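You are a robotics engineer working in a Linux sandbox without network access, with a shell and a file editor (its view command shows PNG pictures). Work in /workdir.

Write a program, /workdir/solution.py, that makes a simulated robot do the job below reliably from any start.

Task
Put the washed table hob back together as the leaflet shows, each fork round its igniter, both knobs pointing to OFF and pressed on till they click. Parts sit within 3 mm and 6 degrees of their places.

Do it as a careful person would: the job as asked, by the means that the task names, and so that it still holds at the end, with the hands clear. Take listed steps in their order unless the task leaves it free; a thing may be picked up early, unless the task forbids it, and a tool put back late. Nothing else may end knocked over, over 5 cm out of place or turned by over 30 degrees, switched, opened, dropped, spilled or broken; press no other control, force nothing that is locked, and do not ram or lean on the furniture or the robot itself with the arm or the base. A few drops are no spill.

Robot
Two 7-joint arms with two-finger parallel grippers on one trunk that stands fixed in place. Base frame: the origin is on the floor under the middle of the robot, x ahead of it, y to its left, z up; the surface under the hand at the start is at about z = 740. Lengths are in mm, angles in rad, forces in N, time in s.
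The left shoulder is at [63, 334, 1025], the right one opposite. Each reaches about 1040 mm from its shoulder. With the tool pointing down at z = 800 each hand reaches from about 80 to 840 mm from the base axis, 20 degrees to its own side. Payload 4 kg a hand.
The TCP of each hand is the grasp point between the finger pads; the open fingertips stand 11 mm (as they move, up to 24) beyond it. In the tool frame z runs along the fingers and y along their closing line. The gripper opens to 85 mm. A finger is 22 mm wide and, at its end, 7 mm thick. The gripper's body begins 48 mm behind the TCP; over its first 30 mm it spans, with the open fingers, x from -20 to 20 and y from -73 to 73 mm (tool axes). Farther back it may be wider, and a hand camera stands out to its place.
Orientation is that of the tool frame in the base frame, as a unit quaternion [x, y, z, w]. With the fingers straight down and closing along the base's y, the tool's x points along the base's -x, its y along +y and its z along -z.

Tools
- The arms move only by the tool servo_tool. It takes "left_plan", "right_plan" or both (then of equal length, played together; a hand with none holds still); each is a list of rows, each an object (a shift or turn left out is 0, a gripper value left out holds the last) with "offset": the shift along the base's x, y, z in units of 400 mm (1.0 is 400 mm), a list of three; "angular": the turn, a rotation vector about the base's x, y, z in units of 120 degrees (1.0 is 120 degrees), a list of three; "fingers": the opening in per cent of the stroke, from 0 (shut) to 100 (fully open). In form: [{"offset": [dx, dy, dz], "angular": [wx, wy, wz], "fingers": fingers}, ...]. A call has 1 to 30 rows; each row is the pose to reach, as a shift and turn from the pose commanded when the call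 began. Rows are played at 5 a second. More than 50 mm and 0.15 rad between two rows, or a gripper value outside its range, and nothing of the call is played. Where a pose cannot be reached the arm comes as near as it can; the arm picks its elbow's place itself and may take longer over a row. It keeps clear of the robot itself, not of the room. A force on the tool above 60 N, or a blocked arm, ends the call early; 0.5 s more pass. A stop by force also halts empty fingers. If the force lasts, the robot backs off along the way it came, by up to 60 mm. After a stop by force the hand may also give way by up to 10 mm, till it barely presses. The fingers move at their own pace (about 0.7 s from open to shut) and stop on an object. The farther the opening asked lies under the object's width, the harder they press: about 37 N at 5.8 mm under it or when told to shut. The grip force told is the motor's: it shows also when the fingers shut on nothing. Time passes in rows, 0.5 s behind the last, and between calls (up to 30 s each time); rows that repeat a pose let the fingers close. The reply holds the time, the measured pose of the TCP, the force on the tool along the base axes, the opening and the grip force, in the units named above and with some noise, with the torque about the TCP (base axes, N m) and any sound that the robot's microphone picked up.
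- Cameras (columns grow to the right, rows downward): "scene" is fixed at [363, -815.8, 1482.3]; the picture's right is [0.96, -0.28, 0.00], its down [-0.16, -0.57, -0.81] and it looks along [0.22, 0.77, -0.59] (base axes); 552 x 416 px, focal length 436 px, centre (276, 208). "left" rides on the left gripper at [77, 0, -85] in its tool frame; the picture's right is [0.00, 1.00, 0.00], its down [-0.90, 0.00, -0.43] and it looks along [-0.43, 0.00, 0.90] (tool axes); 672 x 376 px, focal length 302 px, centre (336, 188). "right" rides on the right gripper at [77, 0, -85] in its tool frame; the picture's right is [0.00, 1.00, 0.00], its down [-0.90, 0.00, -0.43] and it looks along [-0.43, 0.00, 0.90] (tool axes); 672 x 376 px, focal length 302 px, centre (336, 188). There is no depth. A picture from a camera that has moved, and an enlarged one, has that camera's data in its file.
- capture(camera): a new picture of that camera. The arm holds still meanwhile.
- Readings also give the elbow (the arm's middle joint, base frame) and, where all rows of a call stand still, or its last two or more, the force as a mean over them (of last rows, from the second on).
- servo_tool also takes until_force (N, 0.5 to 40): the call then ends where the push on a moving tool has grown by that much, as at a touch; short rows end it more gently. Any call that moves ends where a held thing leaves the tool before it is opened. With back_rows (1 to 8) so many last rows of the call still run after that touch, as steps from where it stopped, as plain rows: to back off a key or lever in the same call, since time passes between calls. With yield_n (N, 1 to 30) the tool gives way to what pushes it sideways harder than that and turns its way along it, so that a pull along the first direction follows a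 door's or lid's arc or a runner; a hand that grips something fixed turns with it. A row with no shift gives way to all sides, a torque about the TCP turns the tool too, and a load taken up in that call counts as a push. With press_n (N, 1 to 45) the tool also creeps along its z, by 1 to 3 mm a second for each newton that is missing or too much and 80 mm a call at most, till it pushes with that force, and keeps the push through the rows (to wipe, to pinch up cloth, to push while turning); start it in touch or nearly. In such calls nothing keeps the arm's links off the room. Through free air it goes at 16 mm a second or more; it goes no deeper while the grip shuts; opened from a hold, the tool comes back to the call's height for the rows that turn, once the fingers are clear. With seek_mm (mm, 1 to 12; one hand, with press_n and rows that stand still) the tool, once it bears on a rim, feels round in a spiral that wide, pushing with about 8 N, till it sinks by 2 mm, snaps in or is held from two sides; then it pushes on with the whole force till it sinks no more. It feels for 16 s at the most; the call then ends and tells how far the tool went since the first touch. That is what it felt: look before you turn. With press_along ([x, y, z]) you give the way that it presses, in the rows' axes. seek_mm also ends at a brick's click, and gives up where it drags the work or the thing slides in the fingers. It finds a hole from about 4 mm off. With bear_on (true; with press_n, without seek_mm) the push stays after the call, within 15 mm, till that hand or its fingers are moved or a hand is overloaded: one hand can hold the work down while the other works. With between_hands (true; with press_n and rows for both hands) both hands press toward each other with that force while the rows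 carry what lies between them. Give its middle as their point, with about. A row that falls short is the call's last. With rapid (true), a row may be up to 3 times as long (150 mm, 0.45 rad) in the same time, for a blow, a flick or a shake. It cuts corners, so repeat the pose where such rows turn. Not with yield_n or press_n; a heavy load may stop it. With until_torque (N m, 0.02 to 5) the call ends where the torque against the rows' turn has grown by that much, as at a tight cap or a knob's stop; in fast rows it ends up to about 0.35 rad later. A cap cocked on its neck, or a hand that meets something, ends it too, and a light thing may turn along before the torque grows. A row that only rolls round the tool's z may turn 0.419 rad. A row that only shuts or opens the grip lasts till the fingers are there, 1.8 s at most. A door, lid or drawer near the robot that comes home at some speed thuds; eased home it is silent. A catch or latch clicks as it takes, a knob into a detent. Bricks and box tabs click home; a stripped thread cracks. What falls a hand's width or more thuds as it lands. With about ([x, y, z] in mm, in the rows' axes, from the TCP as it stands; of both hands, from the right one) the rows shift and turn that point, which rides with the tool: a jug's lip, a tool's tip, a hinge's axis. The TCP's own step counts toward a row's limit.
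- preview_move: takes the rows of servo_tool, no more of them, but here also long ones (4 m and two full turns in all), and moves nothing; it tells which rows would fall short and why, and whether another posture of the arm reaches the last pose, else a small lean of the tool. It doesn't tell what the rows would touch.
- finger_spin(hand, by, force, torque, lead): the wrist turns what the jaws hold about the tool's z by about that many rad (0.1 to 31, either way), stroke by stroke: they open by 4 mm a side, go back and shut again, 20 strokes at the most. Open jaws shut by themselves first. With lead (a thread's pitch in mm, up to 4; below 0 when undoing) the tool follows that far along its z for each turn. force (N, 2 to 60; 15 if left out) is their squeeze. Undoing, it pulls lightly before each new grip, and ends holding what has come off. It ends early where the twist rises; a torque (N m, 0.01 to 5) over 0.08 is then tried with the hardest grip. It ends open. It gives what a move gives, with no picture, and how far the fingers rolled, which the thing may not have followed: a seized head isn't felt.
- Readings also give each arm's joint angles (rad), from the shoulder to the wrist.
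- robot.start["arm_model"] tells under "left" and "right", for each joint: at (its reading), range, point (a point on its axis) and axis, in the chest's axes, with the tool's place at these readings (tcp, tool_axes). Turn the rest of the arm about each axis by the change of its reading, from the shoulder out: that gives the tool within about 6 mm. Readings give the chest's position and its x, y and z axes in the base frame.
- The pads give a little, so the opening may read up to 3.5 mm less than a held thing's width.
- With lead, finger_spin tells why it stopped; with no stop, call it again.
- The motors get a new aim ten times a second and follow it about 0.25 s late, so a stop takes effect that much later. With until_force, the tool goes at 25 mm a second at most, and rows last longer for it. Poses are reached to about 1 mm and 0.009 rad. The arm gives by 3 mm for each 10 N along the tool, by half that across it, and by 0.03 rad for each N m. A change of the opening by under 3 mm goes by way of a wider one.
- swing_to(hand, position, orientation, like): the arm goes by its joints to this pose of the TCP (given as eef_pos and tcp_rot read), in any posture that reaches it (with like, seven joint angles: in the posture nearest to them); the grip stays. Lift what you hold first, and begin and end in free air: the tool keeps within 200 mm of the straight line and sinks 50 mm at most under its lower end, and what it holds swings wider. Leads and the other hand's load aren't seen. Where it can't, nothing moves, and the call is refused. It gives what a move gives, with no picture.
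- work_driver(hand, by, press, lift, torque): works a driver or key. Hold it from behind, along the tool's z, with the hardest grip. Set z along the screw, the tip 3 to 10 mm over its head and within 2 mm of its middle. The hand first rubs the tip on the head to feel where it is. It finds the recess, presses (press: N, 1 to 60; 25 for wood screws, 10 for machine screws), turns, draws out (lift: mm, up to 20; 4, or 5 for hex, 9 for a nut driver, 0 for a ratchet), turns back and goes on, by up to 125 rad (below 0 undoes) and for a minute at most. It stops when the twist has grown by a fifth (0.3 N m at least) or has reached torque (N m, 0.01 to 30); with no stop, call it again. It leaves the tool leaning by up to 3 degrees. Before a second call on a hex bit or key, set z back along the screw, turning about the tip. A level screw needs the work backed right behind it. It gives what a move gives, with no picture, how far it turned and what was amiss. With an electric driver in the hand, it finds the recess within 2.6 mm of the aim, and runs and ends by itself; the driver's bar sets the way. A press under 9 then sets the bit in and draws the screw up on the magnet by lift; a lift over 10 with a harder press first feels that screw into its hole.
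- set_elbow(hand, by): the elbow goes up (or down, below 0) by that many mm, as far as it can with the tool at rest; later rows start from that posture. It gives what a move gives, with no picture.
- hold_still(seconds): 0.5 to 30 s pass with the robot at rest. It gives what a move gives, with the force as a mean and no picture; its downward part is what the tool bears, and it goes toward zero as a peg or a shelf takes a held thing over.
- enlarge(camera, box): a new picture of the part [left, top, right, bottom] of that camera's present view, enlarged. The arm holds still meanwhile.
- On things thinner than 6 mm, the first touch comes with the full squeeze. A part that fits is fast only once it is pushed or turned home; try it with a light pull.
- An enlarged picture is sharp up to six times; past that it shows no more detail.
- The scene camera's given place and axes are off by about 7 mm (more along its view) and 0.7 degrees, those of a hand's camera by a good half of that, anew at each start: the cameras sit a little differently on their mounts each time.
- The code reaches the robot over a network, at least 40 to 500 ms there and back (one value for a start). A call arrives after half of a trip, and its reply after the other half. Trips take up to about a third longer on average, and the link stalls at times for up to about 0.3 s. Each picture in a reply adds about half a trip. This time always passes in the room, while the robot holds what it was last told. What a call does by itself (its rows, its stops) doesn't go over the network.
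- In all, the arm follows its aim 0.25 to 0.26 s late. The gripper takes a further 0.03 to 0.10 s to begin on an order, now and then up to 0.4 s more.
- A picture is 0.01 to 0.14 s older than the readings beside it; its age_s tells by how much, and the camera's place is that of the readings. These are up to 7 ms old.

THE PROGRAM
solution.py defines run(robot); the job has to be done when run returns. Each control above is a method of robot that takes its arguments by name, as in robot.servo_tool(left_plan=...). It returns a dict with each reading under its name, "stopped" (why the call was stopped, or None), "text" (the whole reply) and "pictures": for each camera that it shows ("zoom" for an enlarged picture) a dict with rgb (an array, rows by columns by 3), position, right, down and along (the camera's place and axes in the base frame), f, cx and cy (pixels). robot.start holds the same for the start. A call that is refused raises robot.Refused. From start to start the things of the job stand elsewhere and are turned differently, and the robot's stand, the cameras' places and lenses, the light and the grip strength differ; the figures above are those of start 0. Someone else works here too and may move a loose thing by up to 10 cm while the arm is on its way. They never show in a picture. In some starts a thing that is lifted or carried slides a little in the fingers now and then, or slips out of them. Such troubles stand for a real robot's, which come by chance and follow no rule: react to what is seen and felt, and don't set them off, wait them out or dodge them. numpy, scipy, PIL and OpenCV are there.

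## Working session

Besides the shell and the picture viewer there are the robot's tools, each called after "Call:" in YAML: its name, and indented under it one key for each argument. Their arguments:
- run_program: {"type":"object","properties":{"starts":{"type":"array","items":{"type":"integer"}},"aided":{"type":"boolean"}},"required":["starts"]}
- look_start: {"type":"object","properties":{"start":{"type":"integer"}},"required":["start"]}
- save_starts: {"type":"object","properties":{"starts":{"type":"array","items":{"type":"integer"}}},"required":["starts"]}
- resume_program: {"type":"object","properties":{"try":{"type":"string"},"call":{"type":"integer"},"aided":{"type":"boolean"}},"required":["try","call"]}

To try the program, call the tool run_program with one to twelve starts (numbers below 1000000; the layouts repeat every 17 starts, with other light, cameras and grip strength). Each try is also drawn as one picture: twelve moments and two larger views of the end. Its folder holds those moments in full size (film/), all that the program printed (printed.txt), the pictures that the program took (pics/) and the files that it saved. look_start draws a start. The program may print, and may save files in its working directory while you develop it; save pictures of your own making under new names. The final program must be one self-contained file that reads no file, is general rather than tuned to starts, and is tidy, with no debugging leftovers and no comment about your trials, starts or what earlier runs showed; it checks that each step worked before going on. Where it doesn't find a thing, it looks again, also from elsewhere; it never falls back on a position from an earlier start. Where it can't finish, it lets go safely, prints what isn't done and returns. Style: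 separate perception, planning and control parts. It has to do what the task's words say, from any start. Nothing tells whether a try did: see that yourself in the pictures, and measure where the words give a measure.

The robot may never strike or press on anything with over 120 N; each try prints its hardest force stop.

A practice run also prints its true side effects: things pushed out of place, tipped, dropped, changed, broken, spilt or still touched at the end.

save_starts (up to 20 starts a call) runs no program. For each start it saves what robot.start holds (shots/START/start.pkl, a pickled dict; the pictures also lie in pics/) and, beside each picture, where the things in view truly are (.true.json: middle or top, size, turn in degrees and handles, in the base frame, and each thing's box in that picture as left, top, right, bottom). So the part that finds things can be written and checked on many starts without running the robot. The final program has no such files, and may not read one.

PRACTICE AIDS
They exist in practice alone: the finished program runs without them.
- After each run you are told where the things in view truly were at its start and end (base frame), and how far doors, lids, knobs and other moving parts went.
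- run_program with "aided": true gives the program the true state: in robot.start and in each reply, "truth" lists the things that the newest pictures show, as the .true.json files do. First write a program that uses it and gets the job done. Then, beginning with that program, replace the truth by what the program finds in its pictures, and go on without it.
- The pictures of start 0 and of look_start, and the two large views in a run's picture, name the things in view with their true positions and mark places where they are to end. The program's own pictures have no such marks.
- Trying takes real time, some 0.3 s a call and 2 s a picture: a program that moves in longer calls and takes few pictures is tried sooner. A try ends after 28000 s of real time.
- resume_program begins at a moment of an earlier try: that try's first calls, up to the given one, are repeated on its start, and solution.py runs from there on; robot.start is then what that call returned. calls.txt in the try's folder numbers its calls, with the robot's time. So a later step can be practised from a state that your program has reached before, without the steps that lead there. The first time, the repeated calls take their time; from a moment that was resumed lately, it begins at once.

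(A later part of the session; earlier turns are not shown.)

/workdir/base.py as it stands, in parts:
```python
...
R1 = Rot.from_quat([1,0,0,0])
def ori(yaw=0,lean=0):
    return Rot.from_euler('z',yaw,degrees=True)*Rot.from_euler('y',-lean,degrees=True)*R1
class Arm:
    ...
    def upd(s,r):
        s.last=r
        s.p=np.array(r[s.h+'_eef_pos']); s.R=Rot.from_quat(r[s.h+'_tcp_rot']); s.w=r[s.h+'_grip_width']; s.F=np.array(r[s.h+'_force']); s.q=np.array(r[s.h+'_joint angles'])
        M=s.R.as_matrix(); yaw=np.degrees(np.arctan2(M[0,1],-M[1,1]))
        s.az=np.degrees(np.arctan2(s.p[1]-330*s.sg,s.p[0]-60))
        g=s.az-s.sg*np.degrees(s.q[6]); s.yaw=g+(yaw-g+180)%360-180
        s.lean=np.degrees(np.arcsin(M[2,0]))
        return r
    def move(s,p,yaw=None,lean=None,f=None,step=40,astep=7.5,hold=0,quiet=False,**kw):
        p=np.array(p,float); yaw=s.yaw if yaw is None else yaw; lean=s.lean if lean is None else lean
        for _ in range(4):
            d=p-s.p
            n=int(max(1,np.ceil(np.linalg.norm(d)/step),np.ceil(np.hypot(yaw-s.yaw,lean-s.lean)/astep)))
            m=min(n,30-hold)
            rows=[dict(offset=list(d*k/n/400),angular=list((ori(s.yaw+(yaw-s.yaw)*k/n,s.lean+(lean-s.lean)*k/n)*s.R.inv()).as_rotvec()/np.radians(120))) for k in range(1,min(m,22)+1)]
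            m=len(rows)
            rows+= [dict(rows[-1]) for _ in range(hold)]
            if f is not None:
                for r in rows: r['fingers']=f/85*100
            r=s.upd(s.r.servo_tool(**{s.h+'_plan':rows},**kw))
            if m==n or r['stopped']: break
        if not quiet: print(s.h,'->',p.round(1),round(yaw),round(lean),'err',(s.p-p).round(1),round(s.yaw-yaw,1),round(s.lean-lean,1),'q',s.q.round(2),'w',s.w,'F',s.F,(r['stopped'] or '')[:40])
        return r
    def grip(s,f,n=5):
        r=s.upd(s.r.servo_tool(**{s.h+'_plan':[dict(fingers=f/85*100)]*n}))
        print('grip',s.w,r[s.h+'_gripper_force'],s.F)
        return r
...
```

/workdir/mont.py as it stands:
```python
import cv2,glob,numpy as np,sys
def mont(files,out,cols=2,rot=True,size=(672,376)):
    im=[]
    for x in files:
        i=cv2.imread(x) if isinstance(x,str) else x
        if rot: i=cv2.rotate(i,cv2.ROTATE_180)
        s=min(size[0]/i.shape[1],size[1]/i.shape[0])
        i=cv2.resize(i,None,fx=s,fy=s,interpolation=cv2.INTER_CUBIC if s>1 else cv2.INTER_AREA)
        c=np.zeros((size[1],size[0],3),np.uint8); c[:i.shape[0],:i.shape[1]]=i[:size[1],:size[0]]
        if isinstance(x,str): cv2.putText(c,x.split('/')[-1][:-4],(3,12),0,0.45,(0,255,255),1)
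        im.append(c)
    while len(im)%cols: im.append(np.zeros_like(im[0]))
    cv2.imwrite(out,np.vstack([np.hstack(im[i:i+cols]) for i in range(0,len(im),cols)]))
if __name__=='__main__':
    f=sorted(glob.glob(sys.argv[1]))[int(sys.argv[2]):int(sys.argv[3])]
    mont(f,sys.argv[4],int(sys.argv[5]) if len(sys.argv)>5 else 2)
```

View /workdir/v/a.png

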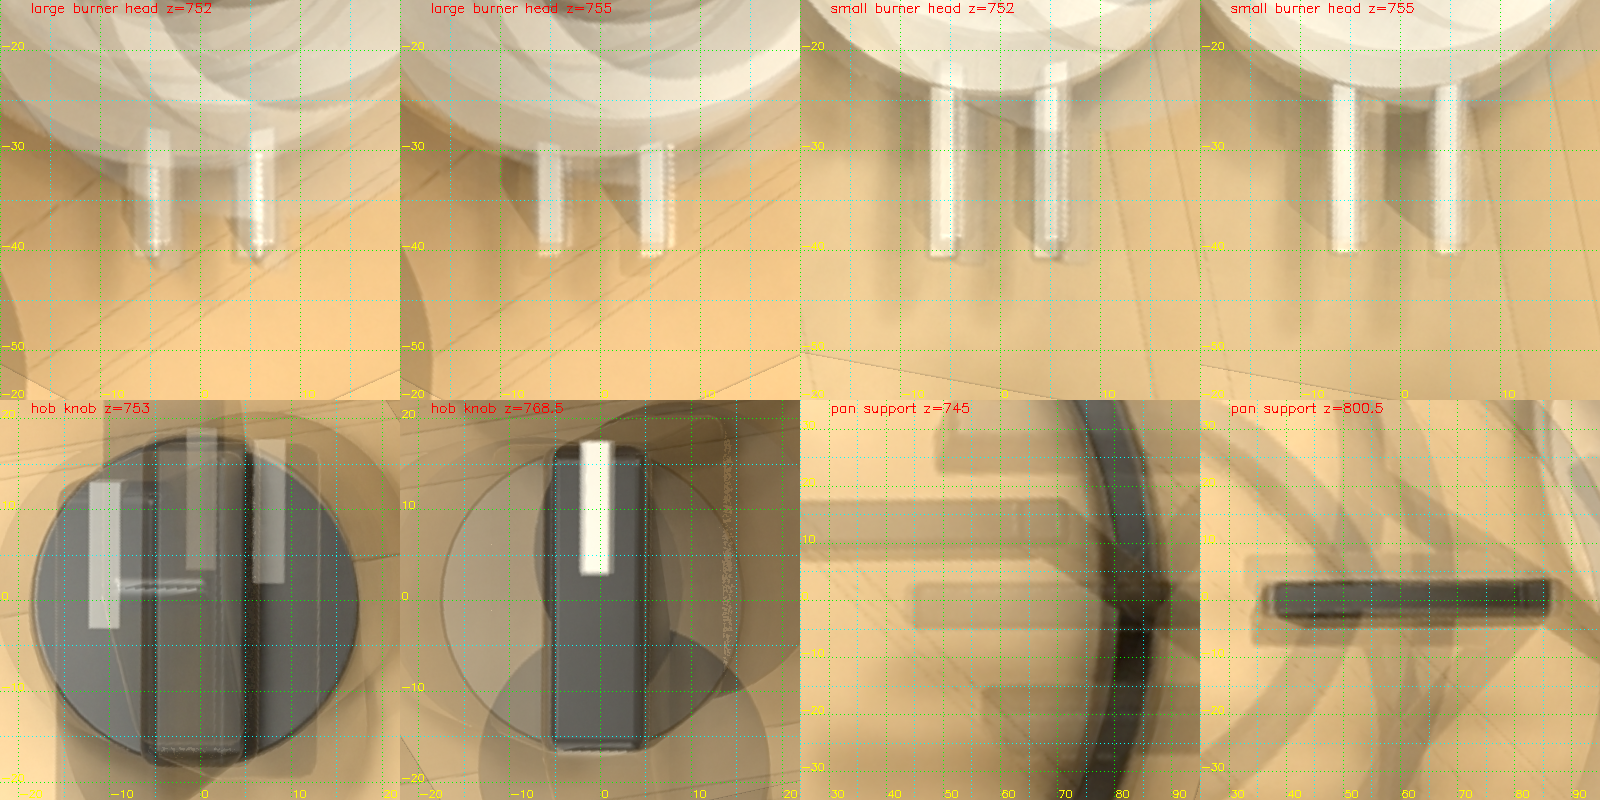

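```bash
cd /workdir; cat base.py > solution.py; cat >> solution.py <<'EOF'
ext=lambda w:np.interp(w,[0,20,34,46,58,70,85],[24.1,24,23.2,21.6,19.3,16,11])
e=lambda a:np.array([np.cos(np.radians(a)),np.sin(np.radians(a))])
def run(robot):
    L=Arm(robot,'left'); Rr=Arm(robot,'right')
    T=robot.start['truth']
    tt=lambda n,i=0:[t for t in T if t['name']==n][i]
    g=lambda n,i=0:np.array(tt(n,i)['centre'])[:2]
    O=np.array([651.5,92.6]); hy=-93.6
    H=lambda u,v:O+u*e(hy)+v*e(hy+90)
    Rr.move([280,-470,1020],0,0)
    L.move([450,300,1020],0,0)
    def still(tag):
        r=L.upd(robot.hold_still(seconds=1.0)); print(tag,'p',L.p,'F',L.F,'T',r['left_torque'],'w',L.w,r['left_gripper_force']); return r
    def fine(p,yaw,lean=0):
        L.move(p,yaw,lean,hold=1,quiet=True); L.move(p,yaw,lean,hold=1,quiet=True)
    def truth(n,r): print('   TRUTH',[(t['centre'],t['yaw'],t['tilt'],t['foot_top_z']) for t in r['truth'] if t['name']==n])
    def pick(xy,yaw,w,wopen,tipz,touch=False):
        L.move([*xy,900],yaw,0,f=wopen,quiet=True)
        fine([*xy,740+tipz+ext(w)+18],yaw)
        if touch: L.move([*xy,740+ext(wopen)-3],yaw,0,until_force=3)
        else: L.move([*xy,740+tipz+ext(w)],yaw,0,hold=1)
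        still('before'); L.grip(0); still('gripped'); z=L.p[2]
        L.move([*xy,z+20],step=10,quiet=True); L.move([*xy,930],quiet=True); still('lifted')
    def place(n,xy,yaw,z,wopen,up=8):
        L.move([*xy,930],yaw,0,quiet=True); r=robot.capture(camera='left'); truth(n,r)
        fine([*xy,z+up],yaw)
        L.move([*xy,z-8],yaw,0,until_force=4); still('touch, expected %.1f'%z)
        L.grip(wopen); L.move([*xy,z+20],step=10,quiet=True); L.move([*xy,930],quiet=True)
        r=robot.capture(camera='left'); truth(n,r); print('   GOAL',H(-102,0))
    B=H(-102,0)
    # pan
    pick(g('drip pan')+59.6*e(150),60,35,48,0,True)
    place('drip pan',B+59.6*e(140),50,796+ext(35),42,30)
    t=tt('large burner head'); c=np.array([357.8,363.4]); fork=t['yaw']-90
    pick(c,fork+180,58,72,7)
    place('large burner head',B,hy+90,796+7+ext(58),70,25)
    pick(g('large flame ring'),0,58,72,2)
    place('large flame ring',B,0,815+2+ext(58),70,10)
    pick(g('large flame cover'),0,60,74,5)
    place('large flame cover',B,0,820+5+ext(60),72,12)
    a=90+45
    pick(np.array([702.5,433.5])+68*e(a),a-180,6,30,38)
    a=hy-135+360
    L.move(L.p+[0,0,30])
    place('pan support',B+68*e(a),a-180,790+38+ext(6),25,12)
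    t=tt('hob knob')
    pick(np.array([439.4,354.5]),t['yaw']+90-180,11,35,14)
    S=H(-40,-120); yaw=hy+90-180+360-360
    L.move([*S,930],-90,0); L.move([*S,930],yaw+10,0)
    print(L.last['text'])
EOF
```

```text
(no output)
```

Call:
run_program:
  starts: [6]
  aided: true

```text
start 6: the program ran to its end; ended at 178 s after 117 calls; force stops 0; side effects: hob knob large is still touched; picture: runs/008_start6/film.png
truly, at the start (base frame, mm): table hob middle [634.0, 94.0, 780.0], turned -94.0 degrees; drip pan middle [518.0, 514.0, 745.0], turned -91.0 degrees; large burner head middle [353.0, 367.0, 751.0], turned -125.0 degrees; large flame ring middle [388.0, 200.0, 745.0], turned -59.0 degrees; large flame cover middle [287.0, 83.0, 747.0], turned -169.0 degrees; pan support middle [702.0, 434.0, 770.0], turned 90.0 degrees; drip pan middle [380.0, -194.0, 745.0], turned 92.0 degrees; small burner head middle [439.0, 4.0, 751.0], turned 169.0 degrees; small flame ring middle [389.0, 115.0, 745.0], turned -1.0 degrees; small flame cover middle [346.0, -44.0, 747.0], turned -88.0 degrees; pan support middle [833.0, -260.0, 770.0], turned -77.0 degrees; hob knob middle [439.0, 355.0, 754.0], turned 81.0 degrees; hob knob middle [593.0, -212.0, 754.0], turned -5.0 degrees
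truly, at the end (base frame, mm): table hob middle [634.0, 94.0, 780.0], turned -94.0 degrees; drip pan middle [524.0, 503.0, 745.0], turned -99.0 degrees; large burner head middle [653.0, 195.0, 808.0], turned -93.0 degrees; large flame cover middle [658.0, 194.0, 828.0], turned -169.0 degrees; pan support middle [658.0, 194.0, 820.0], turned 86.0 degrees; drip pan middle [380.0, -194.0, 745.0], turned 92.0 degrees; small burner head middle [439.0, 4.0, 751.0], turned 169.0 degrees; small flame ring middle [389.0, 115.0, 745.0], turned -1.0 degrees; small flame cover middle [346.0, -44.0, 747.0], turned -88.0 degrees; pan support middle [833.0, -260.0, 770.0], turned -77.0 degrees; hob knob middle [535.0, 140.0, 906.0], turned -83.0 degrees; hob knob middle [593.0, -212.0, 754.0], turned -5.0 degrees; table hob leaflet middle [908.0, 97.0, 873.0], turned -86.0 degrees
2  0.96 -0.14  1.15  0.13  1.05  0.96] w 29.7 F [-0.6 -0.3  0. ] 
before p [654.  481.6 802.7] F [-0.4 -1.   0.1] T [0.01, 0.03, -0.05] w 29.7 0.1
grip 6.6 28.4 [-0.3  0.8  0.3]
gripped p [654.  481.6 802.7] F [ 0.4 -0.7  0.5] T [0.16, 0.18, 0.01] w 6.6 29.0
lifted p [653.6 483.1 929.3] F [ 0.   0.3 -4. ] T [0.21, 0.17, 0.0] w 6.6 28.6
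left -> [653.6 483.1 959.3] -45 0 err [ 0.1 -0.6 -1.8] 0.1 -0.2 q [-0.32  0.81 -0.15  0.92  0.11  1.42  0.98] w 6.6 F [ 0.2  0.5 -5.6] 
   TRUTH [([659.0, 195.0, 900.0], 86.0, 0, [869.0, 930.0]), ([833.0, -260.0, 770.0], -77.0, 0, [740.0, 800.0])]
left -> [612.9 245.4 844.1] -49 0 err [ 0.5 -0.   8.5] 0.1 0.5 q [ 0.05  0.78 -0.17  1.36  0.14  1.01  0.6 ] w 6.6 F [-0.5  0.6 -1.6] stopped in row 1 (left hand): the force 
touch, expected 852.1 p [613.3 245.4 852.6] F [ 0.2 -0.1 -2.2] T [0.09, 0.06, 0.03] w 6.6 28.9
grip 25.0 0.1 [ 0.6 -0.4 -0.2]
   TRUTH [([658.0, 194.0, 820.0], 86.0, 0, [790.0, 850.0]), ([833.0, -260.0, 770.0], -77.0, 0, [740.0, 800.0])]
   GOAL [657.90463299 194.3987263 ]
left -> [439.4 354.5 778. ] -9 0 err [ 1.  -0.1 -0. ] 0.1 -0.2 q [-0.08  0.61 -0.01  2.07  0.01  0.46  0.21] w 35.3 F [ 0.9 -0.6  0.1] 
before p [440.4 354.4 778.1] F [ 0.1 -0.5  0.6] T [-0.05, 0.04, 0.0] w 35.3 0.1
grip 11.9 28.7 [0.  0.4 0.1]
gripped p [440.4 354.4 778.2] F [-0.1  0.2  0.2] T [0.01, -0.01, -0.01] w 11.9 28.7
lifted p [439.4 355.3 930. ] F [ 0.   0.  -0.7] T [0.0, 0.01, -0.01] w 11.9 28.6
left -> [534.2 140.1 930. ] -90 0 err [-0.3 -1.  -0.1] -0.3 0.3 q [ 0.15  0.61 -0.38  1.44  0.23  1.13  1.01] w 11.9 F [ 0.4 -0.1 -0.8] 
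left -> [534.2 140.1 930. ] -174 0 err [-0.3  0.2 -0.1] 0.3 -0.4 q [-0.04  0.69 -0.74  1.44  0.49  1.2   2.26] w 11.9 F [0.2 0.6 0.1] 
clock: 177.9
left_eef_pos: [533.9, 140.3, 929.9]
left_tcp_rot: [-0.058, 0.998, 0.002, 0.003]
left_force: [0.2, 0.6, 0.1]
left_torque: [-0.01, -0.01, 0.04]
left_grip_width: 11.9
left_gripper_force: 28.8
left_joint angles: [-0.037, 0.693, -0.742, 1.438, 0.487, 1.197, 2.257]
left_elbow: [323.4, 348.7, 1350.1]
right_eef_pos: [281.3, -469.4, 1020.3]
right_tcp_rot: [1.0, 0.003, 0.001, -0.003]
right_force: [0.5, 0.1, -0.2]
right_torque: [0.0, -0.02, 0.02]
right_grip_width: 85.1
right_gripper_force: 0.2
right_joint angles: [-0.993, -0.068, -0.386, 2.007, -0.033, 1.201, 0.625]
right_elbow: [38.1, -306.6, 1445.6]
left joints allow a turn about the tool's z of: [1.222, -6.283]
chest position: [-0.2, -0.0, 1024.8]
chest axes: [[1.0, 0.0, 0.0001], [0.0, 1.0, 0.0], [-0.0001, 0.0, 1.0]]
```

```bash
cd /workdir; grep -vE "^left ->" runs/008_start6/printed.txt | head -42 | cut -c1-190; python3 -c "
import mont,glob
mont.mont(sorted(glob.glob('runs/008_start6/pics/*left.png'))[1:],'v/a.png',3,False,(560,314))"
```

```text
right -> [ 280. -470. 1020.] 0 0 err [1.  0.3 0.4] 0.1 0.2 q [-1.   -0.07 -0.39  2.01 -0.04  1.2   0.63] w 85.1 F [ 0.  -0.1 -0.4] 
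before p [465.8 543.6 761.2] F [-0.7  0.   0.7] T [-0.01, -0.01, 0.0] w 48.6 0.3
grip 35.7 28.8 [0.  0.9 3.2]
gripped p [466.3 544.  763. ] F [-0.4 -0.4  5.8] T [-0.01, 0.03, -0.01] w 35.7 29.0
lifted p [465.6 544.7 848.3] F [-0.5  0.8  0.2] T [-0.01, 0.01, 0.0] w 0.0 21.4
   TRUTH [([524.0, 503.0, 745.0], -99.0, 0, [740.0, 751.0]), ([380.0, -194.0, 745.0], 92.0, 0, [740.0, 750.0])]
touch, expected 819.1 p [611.6 232.2 814. ] F [-0.4  0.1 -0.1] T [-0.02, -0.01, 0.02] w 0.0 21.5
grip 42.9 0.1 [-2.2  2.7  0.4]
   TRUTH [([524.0, 503.0, 745.0], -99.0, 0, [740.0, 751.0]), ([380.0, -194.0, 745.0], 92.0, 0, [740.0, 750.0])]
   GOAL [657.90463299 194.3987263 ]
before p [358.  363.1 766.4] F [0.  0.2 1. ] T [0.0, 0.0, -0.03] w 72.0 0.1
grip 58.0 28.7 [-0.3  0.2  0.1]
gripped p [358.1 363.2 766.5] F [-1.  -0.8  0.6] T [0.01, -0.01, -0.01] w 58.0 28.6
lifted p [357.1 363.7 930.2] F [0.4 0.1 0.4] T [0.0, -0.02, -0.01] w 58.0 28.7
   TRUTH [([652.0, 195.0, 914.0], -93.0, 1, [902.0, 926.0])]
touch, expected 822.3 p [658.1 195.  823.4] F [ 0.  -0.3  0. ] T [0.02, 0.0, 0.02] w 58.0 28.9
grip 69.8 0.0 [ 0.5 -1.  -0.5]
   TRUTH [([652.0, 195.0, 808.0], -93.0, 0, [797.0, 820.0])]
   GOAL [657.90463299 194.3987263 ]
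before p [386.6 199.6 761.1] F [0.1 0.2 0. ] T [0.02, -0.04, -0.01] w 71.9 0.1
grip 57.4 28.7 [-0.4  0.  -0.4]
gripped p [386.6 199.6 761.2] F [ 0.2  0.  -0.9] T [0.05, 0.0, -0.01] w 57.4 28.3
lifted p [387.5 200.9 929.1] F [-1.1  0.7 -1. ] T [-0.02, 0.0, 0.02] w 57.4 28.3
   TRUTH [([659.0, 194.0, 915.0], -58.0, 1, [909.0, 921.0])]
touch, expected 836.3 p [657.8 194.5 837.8] F [-1.3  0.2 -0.5] T [-0.01, 0.0, 0.0] w 57.4 27.6
grip 70.4 0.1 [-0.1 -0.1  0.3]
   TRUTH [([659.0, 195.0, 821.0], -57.0, 0, [816.0, 827.0])]
   GOAL [657.90463299 194.3987263 ]
before p [287.7  83.4 765.3] F [ 0.  -0.2  0.1] T [0.02, 0.0, 0.01] w 74.4 0.1
grip 59.8 28.7 [ 0.7  0.4 -0.4]
gripped p [287.7  83.4 765.3] F [-0.5  0.4 -0.3] T [0.05, 0.0, -0.02] w 59.8 29.6
lifted p [287.6  81.8 929.3] F [ 0.1 -0.4 -2.7] T [-0.05, 0.0, 0.0] w 59.8 28.7
   TRUTH [([656.0, 196.0, 911.0], -168.0, 0, [904.0, 918.0])]
touch, expected 843.8 p [658.1 194.2 846.3] F [ 0.4  0.1 -2.2] T [0.02, 0.0, -0.01] w 59.8 29.1
grip 71.9 0.0 [ 0.3  0.  -0.6]
   TRUTH [([658.0, 194.0, 828.0], -169.0, 0, [821.0, 835.0])]
   GOAL [657.90463299 194.3987263 ]
before p [654.  481.6 802.7] F [-0.4 -1.   0.1] T [0.01, 0.03, -0.05] w 29.7 0.1
grip 6.6 28.4 [-0.3  0.8  0.3]
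gripped p [654.  481.6 802.7] F [ 0.4 -0.7  0.5] T [0.16, 0.18, 0.01] w 6.6 29.0
lifted p [653.6 483.1 929.3] F [ 0.   0.3 -4. ] T [0.21, 0.17, 0.0] w 6.6 28.6
   TRUTH [([659.0, 195.0, 900.0], 86.0, 0, [869.0, 930.0]), ([833.0, -260.0, 770.0], -77.0, 0, [740.0, 800.0])]
```

View /workdir/v/a.png

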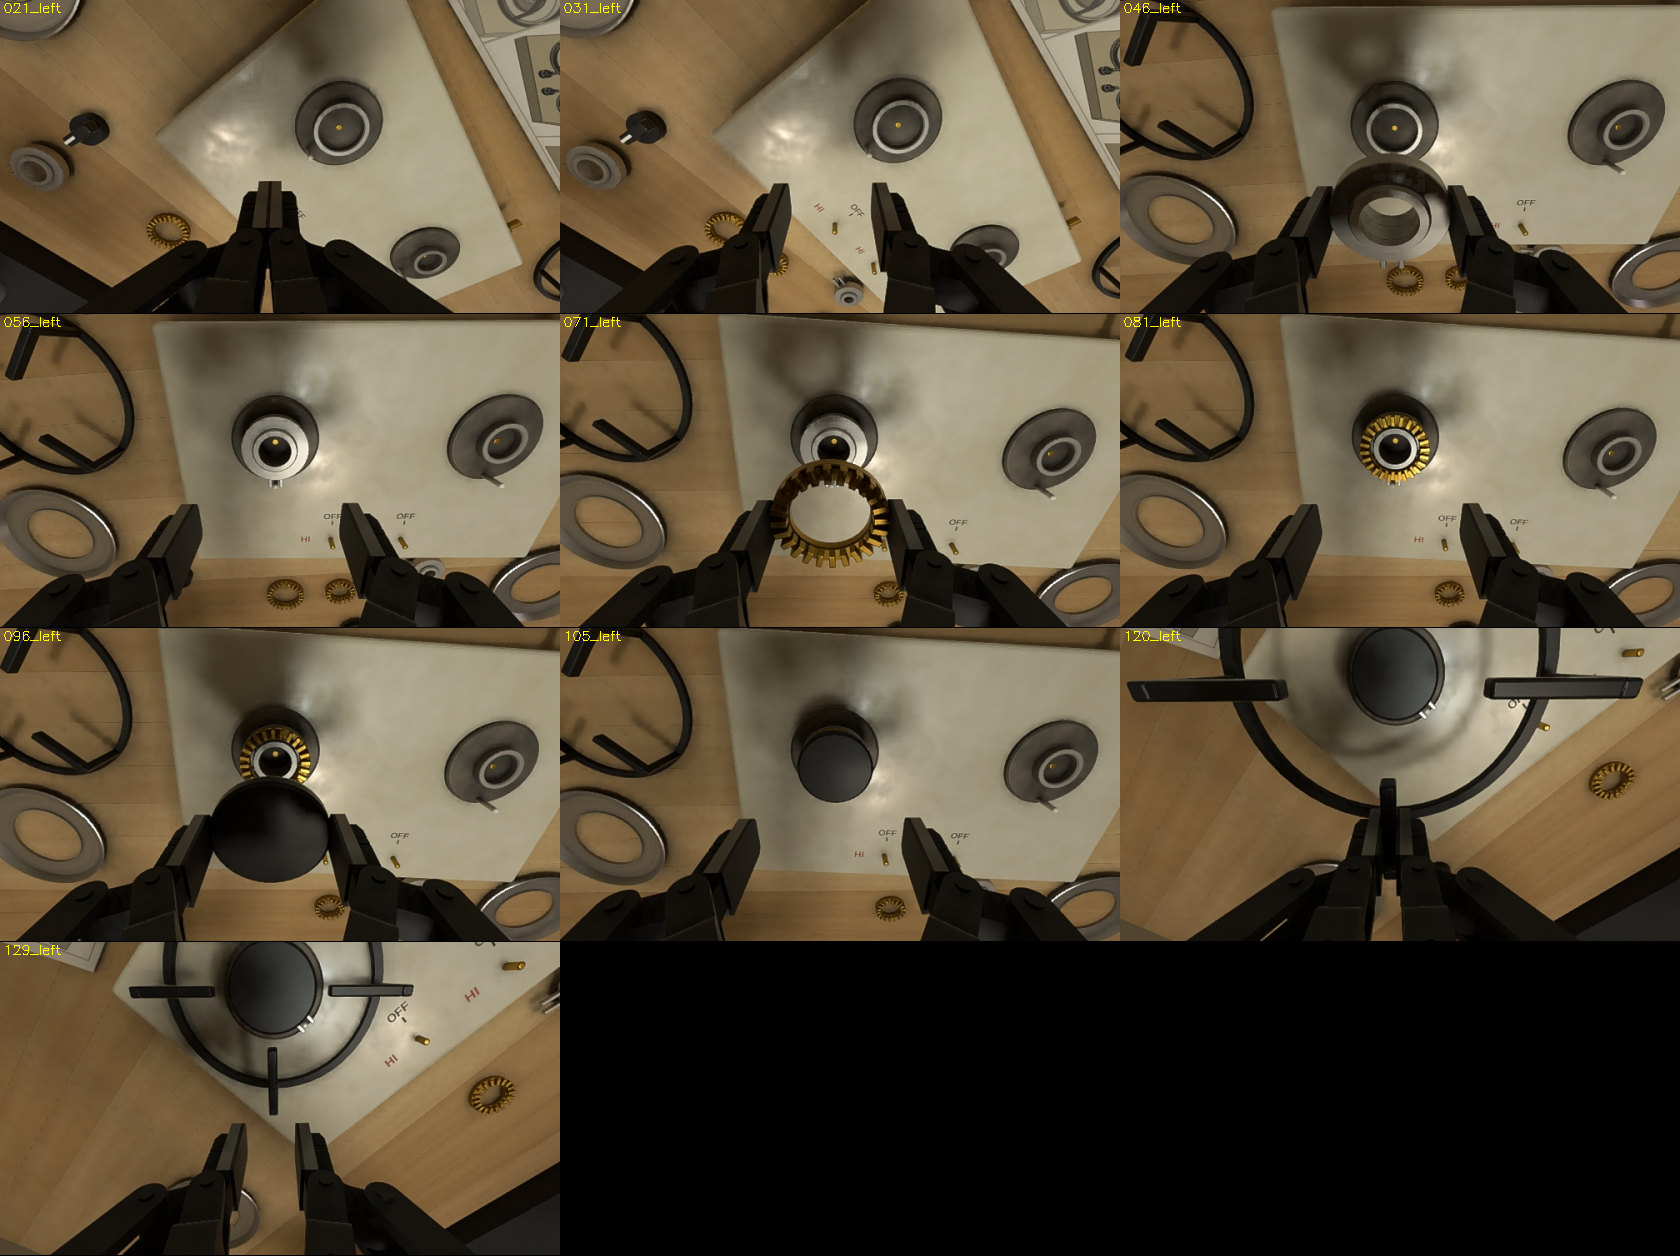

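```bash
cd /workdir; cat > head.py <<'EOF'
ext=lambda w:np.interp(w,[0,20,34,46,58,70,85],[24.1,24,23.2,21.6,19.3,16,11])
e=lambda a:np.array([np.cos(np.radians(a)),np.sin(np.radians(a))])
EOF
cat base.py head.py > solution.py; cat >> solution.py <<'EOF'
def run(robot):
    L=Arm(robot,'right'); O=Arm(robot,'left')
    T=robot.start['truth']
    def pan(r): return min([t for t in r['truth'] if t['name']=='drip pan'],key=lambda t:t['centre'][1])
    c=np.array(pan(robot.start)['centre'][:2])
    L.move([c[0],c[1],950],0,0,quiet=True)
    O.move([450,300,1020],0,0,quiet=True)
    def still(tag,s=1.0):
        r=L.upd(robot.hold_still(seconds=s)); t=pan(r); print(tag,'p',L.p,'F',L.F,'T',r['right_torque'],'w',L.w,r['right_gripper_force']); return r
    def fine(p,yaw,lean=0):
        L.move(p,yaw,lean,hold=1,quiet=True); L.move(p,yaw,lean,hold=1,quiet=True)
    def see():
        t=pan(robot.capture(camera='right')); print('   TRUTH',t['centre'],t['tilt'],t['foot_top_z']); return np.array(t['centre'][:2])
    for name,r0,wopen,wshut in (('annulus full',59.6,48,0),('annulus soft',59.6,48,32.5),('rim',73,22,0),('annulus full',59.6,48,0)):
        print('==',name)
        xy=c+r0*e(180)
        L.move([*xy,830],90,0,f=wopen,quiet=True)
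        fine([*xy,778],90)
        L.move([*xy,740+ext(wopen)-3],90,0,until_force=3,quiet=True)
        still('before'); L.grip(wshut); still('gripped'); z=L.p[2]
        L.move([*xy,z+15],step=10,quiet=True); still('lift15'); see()
        L.move([*xy,z+40],step=10,quiet=True); still('lift40',3); see()
        L.move([*xy,z+100],step=40,quiet=True); still('lift100',5); see()
        L.move([*xy,z+25],step=40,quiet=True)
        L.move([*xy,z-2],until_force=4,quiet=True); L.grip(wopen); L.move([*xy,880],quiet=True); c=see()
EOF
```

```text
(no output)
```

Call:
run_program:
  starts: [1]
  aided: true

```text
start 1: the program ran to its end; ended at 138 s after 88 calls; force stops 0; side effects: none; picture: runs/009_start1/film.png
truly, at the start (base frame, mm): table hob middle [718.0, 31.0, 780.0], turned 82.0 degrees; drip pan middle [520.0, 468.0, 745.0], turned -14.0 degrees; large burner head middle [392.0, 264.0, 751.0], turned 153.0 degrees; large flame ring middle [571.0, 320.0, 745.0], turned -117.0 degrees; large flame cover middle [397.0, 166.0, 747.0], turned -98.0 degrees; pan support middle [755.0, 436.0, 770.0], turned -48.0 degrees; drip pan middle [473.0, -303.0, 745.0], turned -109.0 degrees; small burner head middle [479.0, -145.0, 751.0], turned 25.0 degrees; small flame ring middle [373.0, -6.0, 745.0], turned -74.0 degrees; small flame cover middle [434.0, 80.0, 747.0], turned 42.0 degrees; pan support middle [805.0, -372.0, 770.0], turned 116.0 degrees; hob knob middle [513.0, 171.0, 754.0], turned 106.0 degrees; hob knob middle [462.0, -2.0, 754.0], turned 172.0 degrees
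truly, at the end (base frame, mm): table hob middle [718.0, 31.0, 780.0], turned 82.0 degrees; drip pan middle [520.0, 468.0, 745.0], turned -14.0 degrees; large burner head middle [392.0, 264.0, 751.0], turned 153.0 degrees; large flame ring middle [571.0, 320.0, 745.0], turned -117.0 degrees; large flame cover middle [397.0, 166.0, 747.0], turned -98.0 degrees; pan support middle [755.0, 436.0, 770.0], turned -48.0 degrees; drip pan middle [413.0, -323.0, 745.0], turned -108.0 degrees; small burner head middle [479.0, -145.0, 751.0], turned 25.0 degrees; small flame ring middle [373.0, -6.0, 745.0], turned -74.0 degrees; small flame cover middle [434.0, 80.0, 747.0], turned 42.0 degrees; pan support middle [805.0, -372.0, 770.0], turned 116.0 degrees; hob knob middle [513.0, 171.0, 754.0], turned 106.0 degrees; hob knob middle [462.0, -2.0, 754.0], turned 172.0 degrees
0.0, 0.04, -0.01] w 36.1 25.0
   TRUTH [471.0, -303.0, 759.0] 0 [754.0, 765.0]
lift40 p [ 413.8 -303.7  802.1] F [-0.3 -0.3 -0.5] T [0.0, 0.07, 0.0] w 36.1 25.0
   TRUTH [473.0, -305.0, 784.0] 0 [779.0, 790.0]
lift100 p [ 413.7 -304.5  862.8] F [ 0.  -0.2 -0.1] T [-0.02, 0.03, -0.01] w 36.1 24.6
   TRUTH [473.0, -305.0, 845.0] 0 [839.0, 851.0]
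grip 48.0 0.0 [0.5 0.  0.7]
   TRUTH [472.0, -303.0, 745.0] 0 [740.0, 750.0]
== annulus soft
before p [ 413.2 -303.4  761.4] F [-0.7  0.2  0.7] T [-0.02, -0.04, -0.01] w 48.0 0.4
grip 36.1 8.7 [-1.   1.   5.1]
gripped p [ 413.9 -303.2  762.9] F [-0.2  1.1  5.4] T [0.0, 0.08, 0.09] w 36.1 7.9
lift15 p [ 411.4 -302.7  775.1] F [ 0.3 -1.5 -1.4] T [0.01, 0.01, 0.01] w 36.1 9.1
   TRUTH [471.0, -304.0, 757.0] 0 [752.0, 763.0]
lift40 p [ 412.5 -303.4  801.7] F [-0.4 -1.2 -0.2] T [0.04, -0.01, -0.01] w 32.7 0.0
   TRUTH [470.0, -304.0, 745.0] 0 [740.0, 751.0]
lift100 p [ 412.  -304.1  862.8] F [-1.  -0.4 -0.3] T [0.02, -0.02, 0.01] w 32.7 0.1
   TRUTH [470.0, -304.0, 745.0] 0 [740.0, 751.0]
grip 48.0 0.0 [ 1.   0.4 -0.5]
   TRUTH [470.0, -304.0, 745.0] 0 [740.0, 750.0]
== rim
before p [ 396.8 -303.2  766.6] F [-1.2  0.4  3.4] T [0.02, 0.04, 0.02] w 22.1 0.0
grip 0.0 20.1 [ 0.  -1.   0.5]
gripped p [ 397.1 -303.2  765.5] F [0.2 0.5 0.6] T [-0.03, 0.0, -0.01] w 0.0 19.7
lift15 p [ 396.1 -303.   780.6] F [-0.6  0.4  0.1] T [-0.02, -0.03, 0.01] w 0.0 19.3
   TRUTH [413.0, -322.0, 745.0] 0 [740.0, 750.0]
lift40 p [ 396.9 -303.8  805.9] F [ 0.7 -0.1  0.8] T [-0.01, 0.03, 0.02] w 0.0 19.7
   TRUTH [413.0, -322.0, 745.0] 0 [740.0, 750.0]
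lift100 p [ 398.1 -304.   864.7] F [0.3 1.  0.6] T [0.01, 0.02, 0.02] w 0.0 19.4
   TRUTH [413.0, -322.0, 745.0] 0 [740.0, 750.0]
grip 22.1 0.0 [-0.6 -0.4  1. ]
   TRUTH [413.0, -322.0, 745.0] 0 [740.0, 750.0]
== annulus full
before p [ 353.8 -321.6  761.6] F [-0.6  0.2  0.8] T [0.0, 0.04, -0.01] w 48.2 0.1
grip 35.8 24.6 [ 0.7 -0.2  2.7]
gripped p [ 353.7 -321.3  763. ] F [-2.  -0.8  7.9] T [-0.05, -0.32, 0.13] w 35.8 25.0
lift15 p [ 355.4 -322.4  777.4] F [ 0.  -0.9 -0.2] T [-0.05, 0.03, -0.01] w 35.8 24.6
   TRUTH [415.0, -323.0, 759.0] 0 [754.0, 765.0]
lift40 p [ 352.2 -322.1  802.2] F [ 0.3 -0.4 -0.9] T [0.03, 0.06, -0.02] w 35.8 24.9
   TRUTH [411.0, -323.0, 784.0] 0 [779.0, 790.0]
lift100 p [ 353.3 -320.1  862.7] F [ 0.6  0.4 -0.3] T [0.0, 0.01, -0.01] w 35.8 24.3
   TRUTH [412.0, -321.0, 845.0] 0 [839.0, 850.0]
grip 47.9 0.1 [ 0.4  0.2 -0.1]
   TRUTH [413.0, -323.0, 745.0] 0 [740.0, 750.0]
```

```bash
cd /workdir; cat base.py head.py > solution.py; cat >> solution.py <<'EOF'
def run(robot):
    L=Arm(robot,'left'); O=Arm(robot,'right')
    def pan(r): return max([t for t in r['truth'] if t['name']=='drip pan'],key=lambda t:t['centre'][1])
    c=np.array(pan(robot.start)['centre'][:2])
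    L.move([c[0],c[1],950],0,0,quiet=True)
    def fine(p,yaw,lean=0):
        L.move(p,yaw,lean,hold=1,quiet=True); L.move(p,yaw,lean,hold=1,quiet=True)
    def see(tag):
        t=pan(robot.capture(camera='left')); print(tag,L.p[2],L.w,L.last['left_gripper_force'],t['centre'],t['tilt'],t['foot_top_z'],L.last['stopped']); return np.array(t['centre'][:2])
    for k in range(4):
        xy=c+59.6*e(150)
        L.move([*xy,830],60,0,f=48,quiet=True)
        fine([*xy,778],60)
        L.move([*xy,740+ext(48)-3],60,0,until_force=3,quiet=True)
        L.grip(0); z=L.p[2]
        L.move([*xy,z+20],step=10,quiet=True); L.move([*xy,900],quiet=True); see('up')
        L.move([*(xy+[100,-200]),900],20,0,quiet=True); L.move([*xy,900],60,0,quiet=True); see('back')
        if L.w>20:
            L.move([*xy,z+25],step=40,quiet=True)
            L.move([*xy,z-2],until_force=4,quiet=True)
        L.move([*xy,880] if L.w<20 else L.p,f=48,quiet=True,hold=3); L.move([*xy,880],quiet=True); c=see('down')
EOF
```

```text
(no output)
```

Call:
run_program:
  starts: [6,3]
  aided: true

```text
start 6: the program ran to its end; ended at 82 s after 62 calls; force stops 0; side effects: none; picture: runs/010_start6/film.png
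truly, at the start (base frame, mm): table hob middle [634.0, 94.0, 780.0], turned -94.0 degrees; drip pan middle [518.0, 514.0, 745.0], turned -91.0 degrees; large burner head middle [353.0, 367.0, 751.0], turned -125.0 degrees; large flame ring middle [388.0, 200.0, 745.0], turned -59.0 degrees; large flame cover middle [287.0, 83.0, 747.0], turned -169.0 degrees; pan support middle [702.0, 434.0, 770.0], turned 90.0 degrees; drip pan middle [380.0, -194.0, 745.0], turned 92.0 degrees; small burner head middle [439.0, 4.0, 751.0], turned 169.0 degrees; small flame ring middle [389.0, 115.0, 745.0], turned -1.0 degrees; small flame cover middle [346.0, -44.0, 747.0], turned -88.0 degrees; pan support middle [833.0, -260.0, 770.0], turned -77.0 degrees; hob knob middle [439.0, 355.0, 754.0], turned 81.0 degrees; hob knob middle [593.0, -212.0, 754.0], turned -5.0 degrees
truly, at the end (base frame, mm): table hob middle [634.0, 94.0, 780.0], turned -94.0 degrees; drip pan middle [527.0, 514.0, 745.0], turned -85.0 degrees; large burner head middle [353.0, 367.0, 751.0], turned -125.0 degrees; large flame ring middle [388.0, 200.0, 745.0], turned -59.0 degrees; large flame cover middle [287.0, 83.0, 747.0], turned -169.0 degrees; pan support middle [702.0, 434.0, 770.0], turned 90.0 degrees; drip pan middle [380.0, -194.0, 745.0], turned 92.0 degrees; small burner head middle [439.0, 4.0, 751.0], turned 169.0 degrees; small flame ring middle [389.0, 115.0, 745.0], turned -1.0 degrees; small flame cover middle [346.0, -44.0, 747.0], turned -88.0 degrees; pan support middle [833.0, -260.0, 770.0], turned -77.0 degrees; hob knob middle [439.0, 355.0, 754.0], turned 81.0 degrees; hob knob middle [593.0, -212.0, 754.0], turned -5.0 degrees
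grip 35.6 28.6 [-0.9  1.2  3.6]
up 845.1 0.1 23.3 [525.0, 512.0, 745.0] 0 [740.0, 751.0] stopped in row 3 (left hand): the held thing left the tool; the commanded pose is now the measured one
back 900.0 0.1 23.7 [525.0, 512.0, 745.0] 0 [740.0, 751.0] None
down 880.3 47.8 0.0 [525.0, 512.0, 745.0] 0 [740.0, 751.0] None
grip 35.4 28.1 [-1.4  1.7  3.9]
up 846.0 0.0 23.4 [528.0, 514.0, 745.0] 0 [740.0, 751.0] stopped in row 3 (left hand): the held thing left the tool; the commanded pose is now the measured one
back 899.4 0.0 23.2 [528.0, 514.0, 745.0] 0 [740.0, 751.0] None
down 880.0 48.1 0.1 [528.0, 514.0, 745.0] 0 [740.0, 751.0] None
grip 34.3 29.0 [0.8 0.8 4.2]
up 900.2 34.3 28.5 [526.0, 514.0, 882.0] 0 [876.0, 888.0] None
back 900.5 34.3 29.0 [528.0, 516.0, 882.0] 0 [876.0, 888.0] None
down 880.2 48.3 0.1 [527.0, 514.0, 745.0] 0 [740.0, 750.0] None
grip 34.8 28.8 [-1.7 -0.1  4.3]
up 900.0 34.5 29.1 [527.0, 514.0, 882.0] 0 [876.0, 888.0] None
back 900.2 34.5 29.4 [526.0, 516.0, 882.0] 0 [876.0, 887.0] None
down 880.3 48.5 0.0 [527.0, 514.0, 745.0] 0 [740.0, 750.0] None

start 3: the program ran to its end; ended at 100 s after 64 calls; force stops 0; side effects: none; picture: runs/010_start3/film.png
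truly, at the start (base frame, mm): table hob middle [702.0, 163.0, 780.0], turned -88.0 degrees; drip pan middle [497.0, 605.0, 745.0], turned 104.0 degrees; large burner head middle [420.0, 450.0, 751.0], turned 118.0 degrees; large flame ring middle [347.0, 246.0, 745.0], turned 158.0 degrees; large flame cover middle [443.0, 103.0, 747.0], turned 110.0 degrees; pan support middle [776.0, 566.0, 770.0], turned -22.0 degrees; drip pan middle [496.0, -313.0, 745.0], turned 102.0 degrees; small burner head middle [391.0, -44.0, 751.0], turned 62.0 degrees; small flame ring middle [513.0, 9.0, 745.0], turned 62.0 degrees; small flame cover middle [489.0, 303.0, 747.0], turned 101.0 degrees; pan support middle [858.0, -200.0, 770.0], turned -172.0 degrees; hob knob middle [605.0, 408.0, 754.0], turned 85.0 degrees; hob knob middle [484.0, -96.0, 754.0], turned -135.0 degrees
truly, at the end (base frame, mm): table hob middle [702.0, 163.0, 780.0], turned -88.0 degrees; drip pan middle [533.0, 684.0, 745.0], turned 102.0 degrees; large burner head middle [420.0, 450.0, 751.0], turned 118.0 degrees; large flame ring middle [347.0, 246.0, 745.0], turned 158.0 degrees; large flame cover middle [443.0, 103.0, 747.0], turned 110.0 degrees; pan support middle [776.0, 566.0, 770.0], turned -22.0 degrees; drip pan middle [496.0, -313.0, 745.0], turned 102.0 degrees; small burner head middle [391.0, -44.0, 751.0], turned 62.0 degrees; small flame ring middle [513.0, 9.0, 745.0], turned 62.0 degrees; small flame cover middle [489.0, 303.0, 747.0], turned 101.0 degrees; pan support middle [858.0, -200.0, 770.0], turned -172.0 degrees; hob knob middle [605.0, 408.0, 754.0], turned 85.0 degrees; hob knob middle [484.0, -96.0, 754.0], turned -135.0 degrees
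grip 35.8 35.2 [ 1.4 -1.5  4.4]
up 901.8 35.8 35.5 [496.0, 605.0, 883.0] 1 [876.0, 889.0] None
back 900.0 35.8 34.7 [496.0, 606.0, 882.0] 1 [875.0, 889.0] None
down 879.2 48.1 0.0 [497.0, 605.0, 745.0] 0 [740.0, 750.0] None
grip 36.3 35.7 [-1.   0.4  3.7]
up 900.4 36.3 35.8 [496.0, 606.0, 883.0] 0 [877.0, 888.0] None
back 899.8 35.9 35.7 [496.0, 604.0, 882.0] 0 [876.0, 888.0] None
down 881.1 48.3 0.1 [497.0, 604.0, 745.0] 0 [740.0, 750.0] None
grip 0.2 28.8 [-1.  -0.2  5.9]
up 900.3 0.2 28.9 [533.0, 683.0, 745.0] 0 [740.0, 750.0] None
back 901.1 0.2 29.3 [533.0, 683.0, 745.0] 0 [740.0, 750.0] None
down 879.8 47.8 0.2 [533.0, 683.0, 745.0] 0 [740.0, 750.0] None
grip 35.7 35.1 [1.4 1.  2.9]
up 900.4 35.7 35.1 [532.0, 684.0, 883.0] 0 [878.0, 889.0] None
back 899.3 35.7 35.2 [532.0, 683.0, 881.0] 0 [875.0, 887.0] None
down 879.8 48.1 0.1 [533.0, 684.0, 745.0] 0 [740.0, 750.0] None
```

```bash
cd /workdir; cat base.py head.py > solution.py; cat >> solution.py <<'EOF'
def run(robot):
    L=Arm(robot,'left'); O=Arm(robot,'right')
    def pan(r): return max([t for t in r['truth'] if t['name']=='drip pan'],key=lambda t:t['centre'][1])
    c=np.array(pan(robot.start)['centre'][:2])
    L.move([c[0],c[1],950],0,0,quiet=True)
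    def fine(p,yaw,lean=0):
        L.move(p,yaw,lean,hold=1,quiet=True); L.move(p,yaw,lean,hold=1,quiet=True)
    def see(tag):
        t=pan(robot.capture(camera='left')); print(tag,L.last['clock'],L.p[2],L.w,L.last['left_gripper_force'],t['centre'],t['tilt'],t['foot_top_z'],(L.last['stopped'] or '')[:20]); return np.array(t['centre'][:2])
    for k in range(3):
        xy=c+59.6*e(150)
        L.move([*xy,830],60,0,f=48,quiet=True)
        fine([*xy,778],60)
        L.move([*xy,740+ext(48)-3],60,0,until_force=3,quiet=True)
        L.grip(0); z=L.p[2]
        for h in (20,40,60,80,110,140):
            L.move([*xy,z+h],step=5,quiet=True); see('up')
            if L.w<20: break
        if L.w>20:
            L.move([*xy,z+25],step=40,quiet=True)
            L.move([*xy,z-2],until_force=4,quiet=True)
        L.move([*xy,880] if L.w<20 else L.p,f=48,quiet=True,hold=3); L.move([*xy,880],quiet=True); c=see('down')
EOF
```

```text
(no output)
```

Call:
run_program:
  starts: [6]
  aided: true

```text
start 6: the program ran to its end; ended at 73 s after 62 calls; force stops 0; side effects: none; picture: runs/011_start6/film.png
truly, at the start (base frame, mm): table hob middle [634.0, 94.0, 780.0], turned -94.0 degrees; drip pan middle [518.0, 514.0, 745.0], turned -91.0 degrees; large burner head middle [353.0, 367.0, 751.0], turned -125.0 degrees; large flame ring middle [388.0, 200.0, 745.0], turned -59.0 degrees; large flame cover middle [287.0, 83.0, 747.0], turned -169.0 degrees; pan support middle [702.0, 434.0, 770.0], turned 90.0 degrees; drip pan middle [380.0, -194.0, 745.0], turned 92.0 degrees; small burner head middle [439.0, 4.0, 751.0], turned 169.0 degrees; small flame ring middle [389.0, 115.0, 745.0], turned -1.0 degrees; small flame cover middle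 [346.0, -44.0, 747.0], turned -88.0 degrees; pan support middle [833.0, -260.0, 770.0], turned -77.0 degrees; hob knob middle [439.0, 355.0, 754.0], turned 81.0 degrees; hob knob middle [593.0, -212.0, 754.0], turned -5.0 degrees
truly, at the end (base frame, mm): table hob middle [634.0, 94.0, 780.0], turned -94.0 degrees; drip pan middle [509.0, 522.0, 745.0], turned -85.0 degrees; large burner head middle [353.0, 367.0, 751.0], turned -125.0 degrees; large flame ring middle [388.0, 200.0, 745.0], turned -59.0 degrees; large flame cover middle [287.0, 83.0, 747.0], turned -169.0 degrees; pan support middle [702.0, 434.0, 770.0], turned 90.0 degrees; drip pan middle [380.0, -194.0, 745.0], turned 92.0 degrees; small burner head middle [439.0, 4.0, 751.0], turned 169.0 degrees; small flame ring middle [389.0, 115.0, 745.0], turned -1.0 degrees; small flame cover middle [346.0, -44.0, 747.0], turned -88.0 degrees; pan support middle [833.0, -260.0, 770.0], turned -77.0 degrees; hob knob middle [439.0, 355.0, 754.0], turned 81.0 degrees; hob knob middle [593.0, -212.0, 754.0], turned -5.0 degrees
grip 35.2 29.3 [-2.  -0.1  5.1]
up 15.7 782.1 33.4 28.5 [516.0, 514.0, 757.0] 10 [735.0, 779.0] 
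up 17.6 804.1 30.0 29.1 [514.0, 516.0, 770.0] 21 [728.0, 813.0] 
up 19.2 822.9 25.8 28.7 [509.0, 519.0, 782.0] 32 [722.0, 841.0] 
up 21.1 841.8 2.4 24.0 [518.0, 516.0, 782.0] 33 [719.0, 846.0] 
down 23.5 880.4 47.9 0.1 [510.0, 521.0, 745.0] 0 [740.0, 751.0] 
grip 34.6 29.2 [-1.4  1.   3.6]
up 32.4 781.0 34.6 28.3 [509.0, 521.0, 763.0] 0 [757.0, 769.0] 
up 34.2 803.6 34.6 28.5 [509.0, 521.0, 785.0] 0 [779.0, 791.0] 
up 35.9 822.6 34.6 28.7 [510.0, 522.0, 804.0] 0 [799.0, 810.0] 
up 37.7 843.1 34.6 28.9 [509.0, 522.0, 824.0] 0 [819.0, 830.0] 
up 40.0 873.6 34.6 29.0 [509.0, 522.0, 855.0] 0 [849.0, 861.0] 
up 42.0 903.2 34.6 28.6 [509.0, 521.0, 885.0] 0 [879.0, 891.0] 
down 48.1 881.6 48.0 0.0 [510.0, 521.0, 745.0] 0 [740.0, 750.0] 
grip 34.3 29.0 [-0.8 -0.7  4.5]
up 56.8 781.6 34.3 28.7 [508.0, 522.0, 763.0] 0 [758.0, 769.0] 
up 58.7 804.2 34.3 28.8 [509.0, 522.0, 785.0] 0 [780.0, 791.0] 
up 60.3 822.3 34.3 28.5 [510.0, 522.0, 804.0] 0 [798.0, 810.0] 
up 62.2 843.3 34.3 28.6 [509.0, 521.0, 825.0] 0 [819.0, 831.0] 
up 64.4 873.5 34.3 28.4 [509.0, 521.0, 855.0] 0 [850.0, 861.0] 
up 66.5 903.2 34.3 29.1 [509.0, 522.0, 885.0] 0 [880.0, 891.0] 
down 72.6 880.2 48.3 0.0 [509.0, 522.0, 745.0] 0 [740.0, 750.0]
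```

```bash
cd /workdir; python3 - <<'EOF'
s=open('base.py').read()
s=s.replace("def ori(yaw=0,lean=0):\n    return Rot.from_euler('z',yaw,degrees=True)*Rot.from_euler('y',-lean,degrees=True)*R1","def ori(yaw=0,lean=0,roll=0):\n    return Rot.from_euler('ZYX',[yaw,-lean,roll],degrees=True)*R1")
s=s.replace("M=s.R.as_matrix(); yaw=np.degrees(np.arctan2(M[0,1],-M[1,1]))","yaw,l,s.roll=(s.R*R1.inv()).as_euler('ZYX',degrees=True)")
s=s.replace("s.lean=np.degrees(np.arcsin(M[2,0]))","s.lean=-l")
s=s.replace("lean=None,f=None","lean=None,roll=0,f=None").replace("np.hypot(yaw-s.yaw,lean-s.lean)","np.linalg.norm([yaw-s.yaw,lean-s.lean,roll-s.roll])").replace("s.lean+(lean-s.lean)*k/n)","s.lean+(lean-s.lean)*k/n,s.roll+(roll-s.roll)*k/n)").replace("astep=7.5","astep=6.5")
open('base.py','w').write(s)
EOF
cat base.py head.py > solution.py; cat >> solution.py <<'EOF'
def run(robot):
    L=Arm(robot,'left'); O=Arm(robot,'right')
    def pan(r): return max([t for t in r['truth'] if t['name']=='drip pan'],key=lambda t:t['centre'][1])
    t=pan(robot.start)
    L.move([*t['centre'][:2],950],60,0,quiet=True)
    def trial(tag,phi,roll,rt,zt,wopen,wheld):
        nonlocal t
        c=np.array(t['centre'][:2]); yaw=phi-90; R=ori(yaw,0,roll); zax=R.apply([0,0,1])
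        tip=np.r_[c+rt*e(phi),740+zt]; p=tip-zax*ext(wopen)
        mv=lambda p,**k:L.move(p,yaw,0,roll,quiet=True,**k)
        mv(p+[0,0,40],f=wopen); mv(p-zax*10,hold=1); mv(p-zax*10,hold=1)
        mv(p+zax*6,until_force=3); d=(L.p-p)@zax; y0=t['yaw']
        r=L.upd(robot.servo_tool(left_plan=[dict(fingers=0)]*4)); w0=L.w; F=L.F; q=L.p
        mv(q+[0,0,30],step=10); t=pan(robot.capture(camera='left'))
        print(tag,'rel',round((phi-y0)%360),'touch %.1f'%d,'w',w0,L.w,'F',F,'tilt',t['tilt'],'z',t['centre'][2],'shift',np.array(t['centre'][:2])-c)
        mv(q-[0,0,2],until_force=3); L.upd(robot.servo_tool(left_plan=[dict(fingers=wopen/.85)]*3)); mv(L.p-zax*15); mv(L.p+[0,0,40])
        t=pan(robot.capture(camera='left'))
    for phi in range(140,170,4): trial('annulus',phi,0,59.6,0,46,35)
    for phi in range(140,170,6): trial('annulus+4',phi,4,59.6,2,46,35)
    for phi in range(170,194,6): trial('rim37',phi,-37,75.2,6.8,9,2)
    for phi in range(170,194,6): trial('rim25',phi,-25,74.3,5,10,2)
EOF
```

```text
(no output)
```

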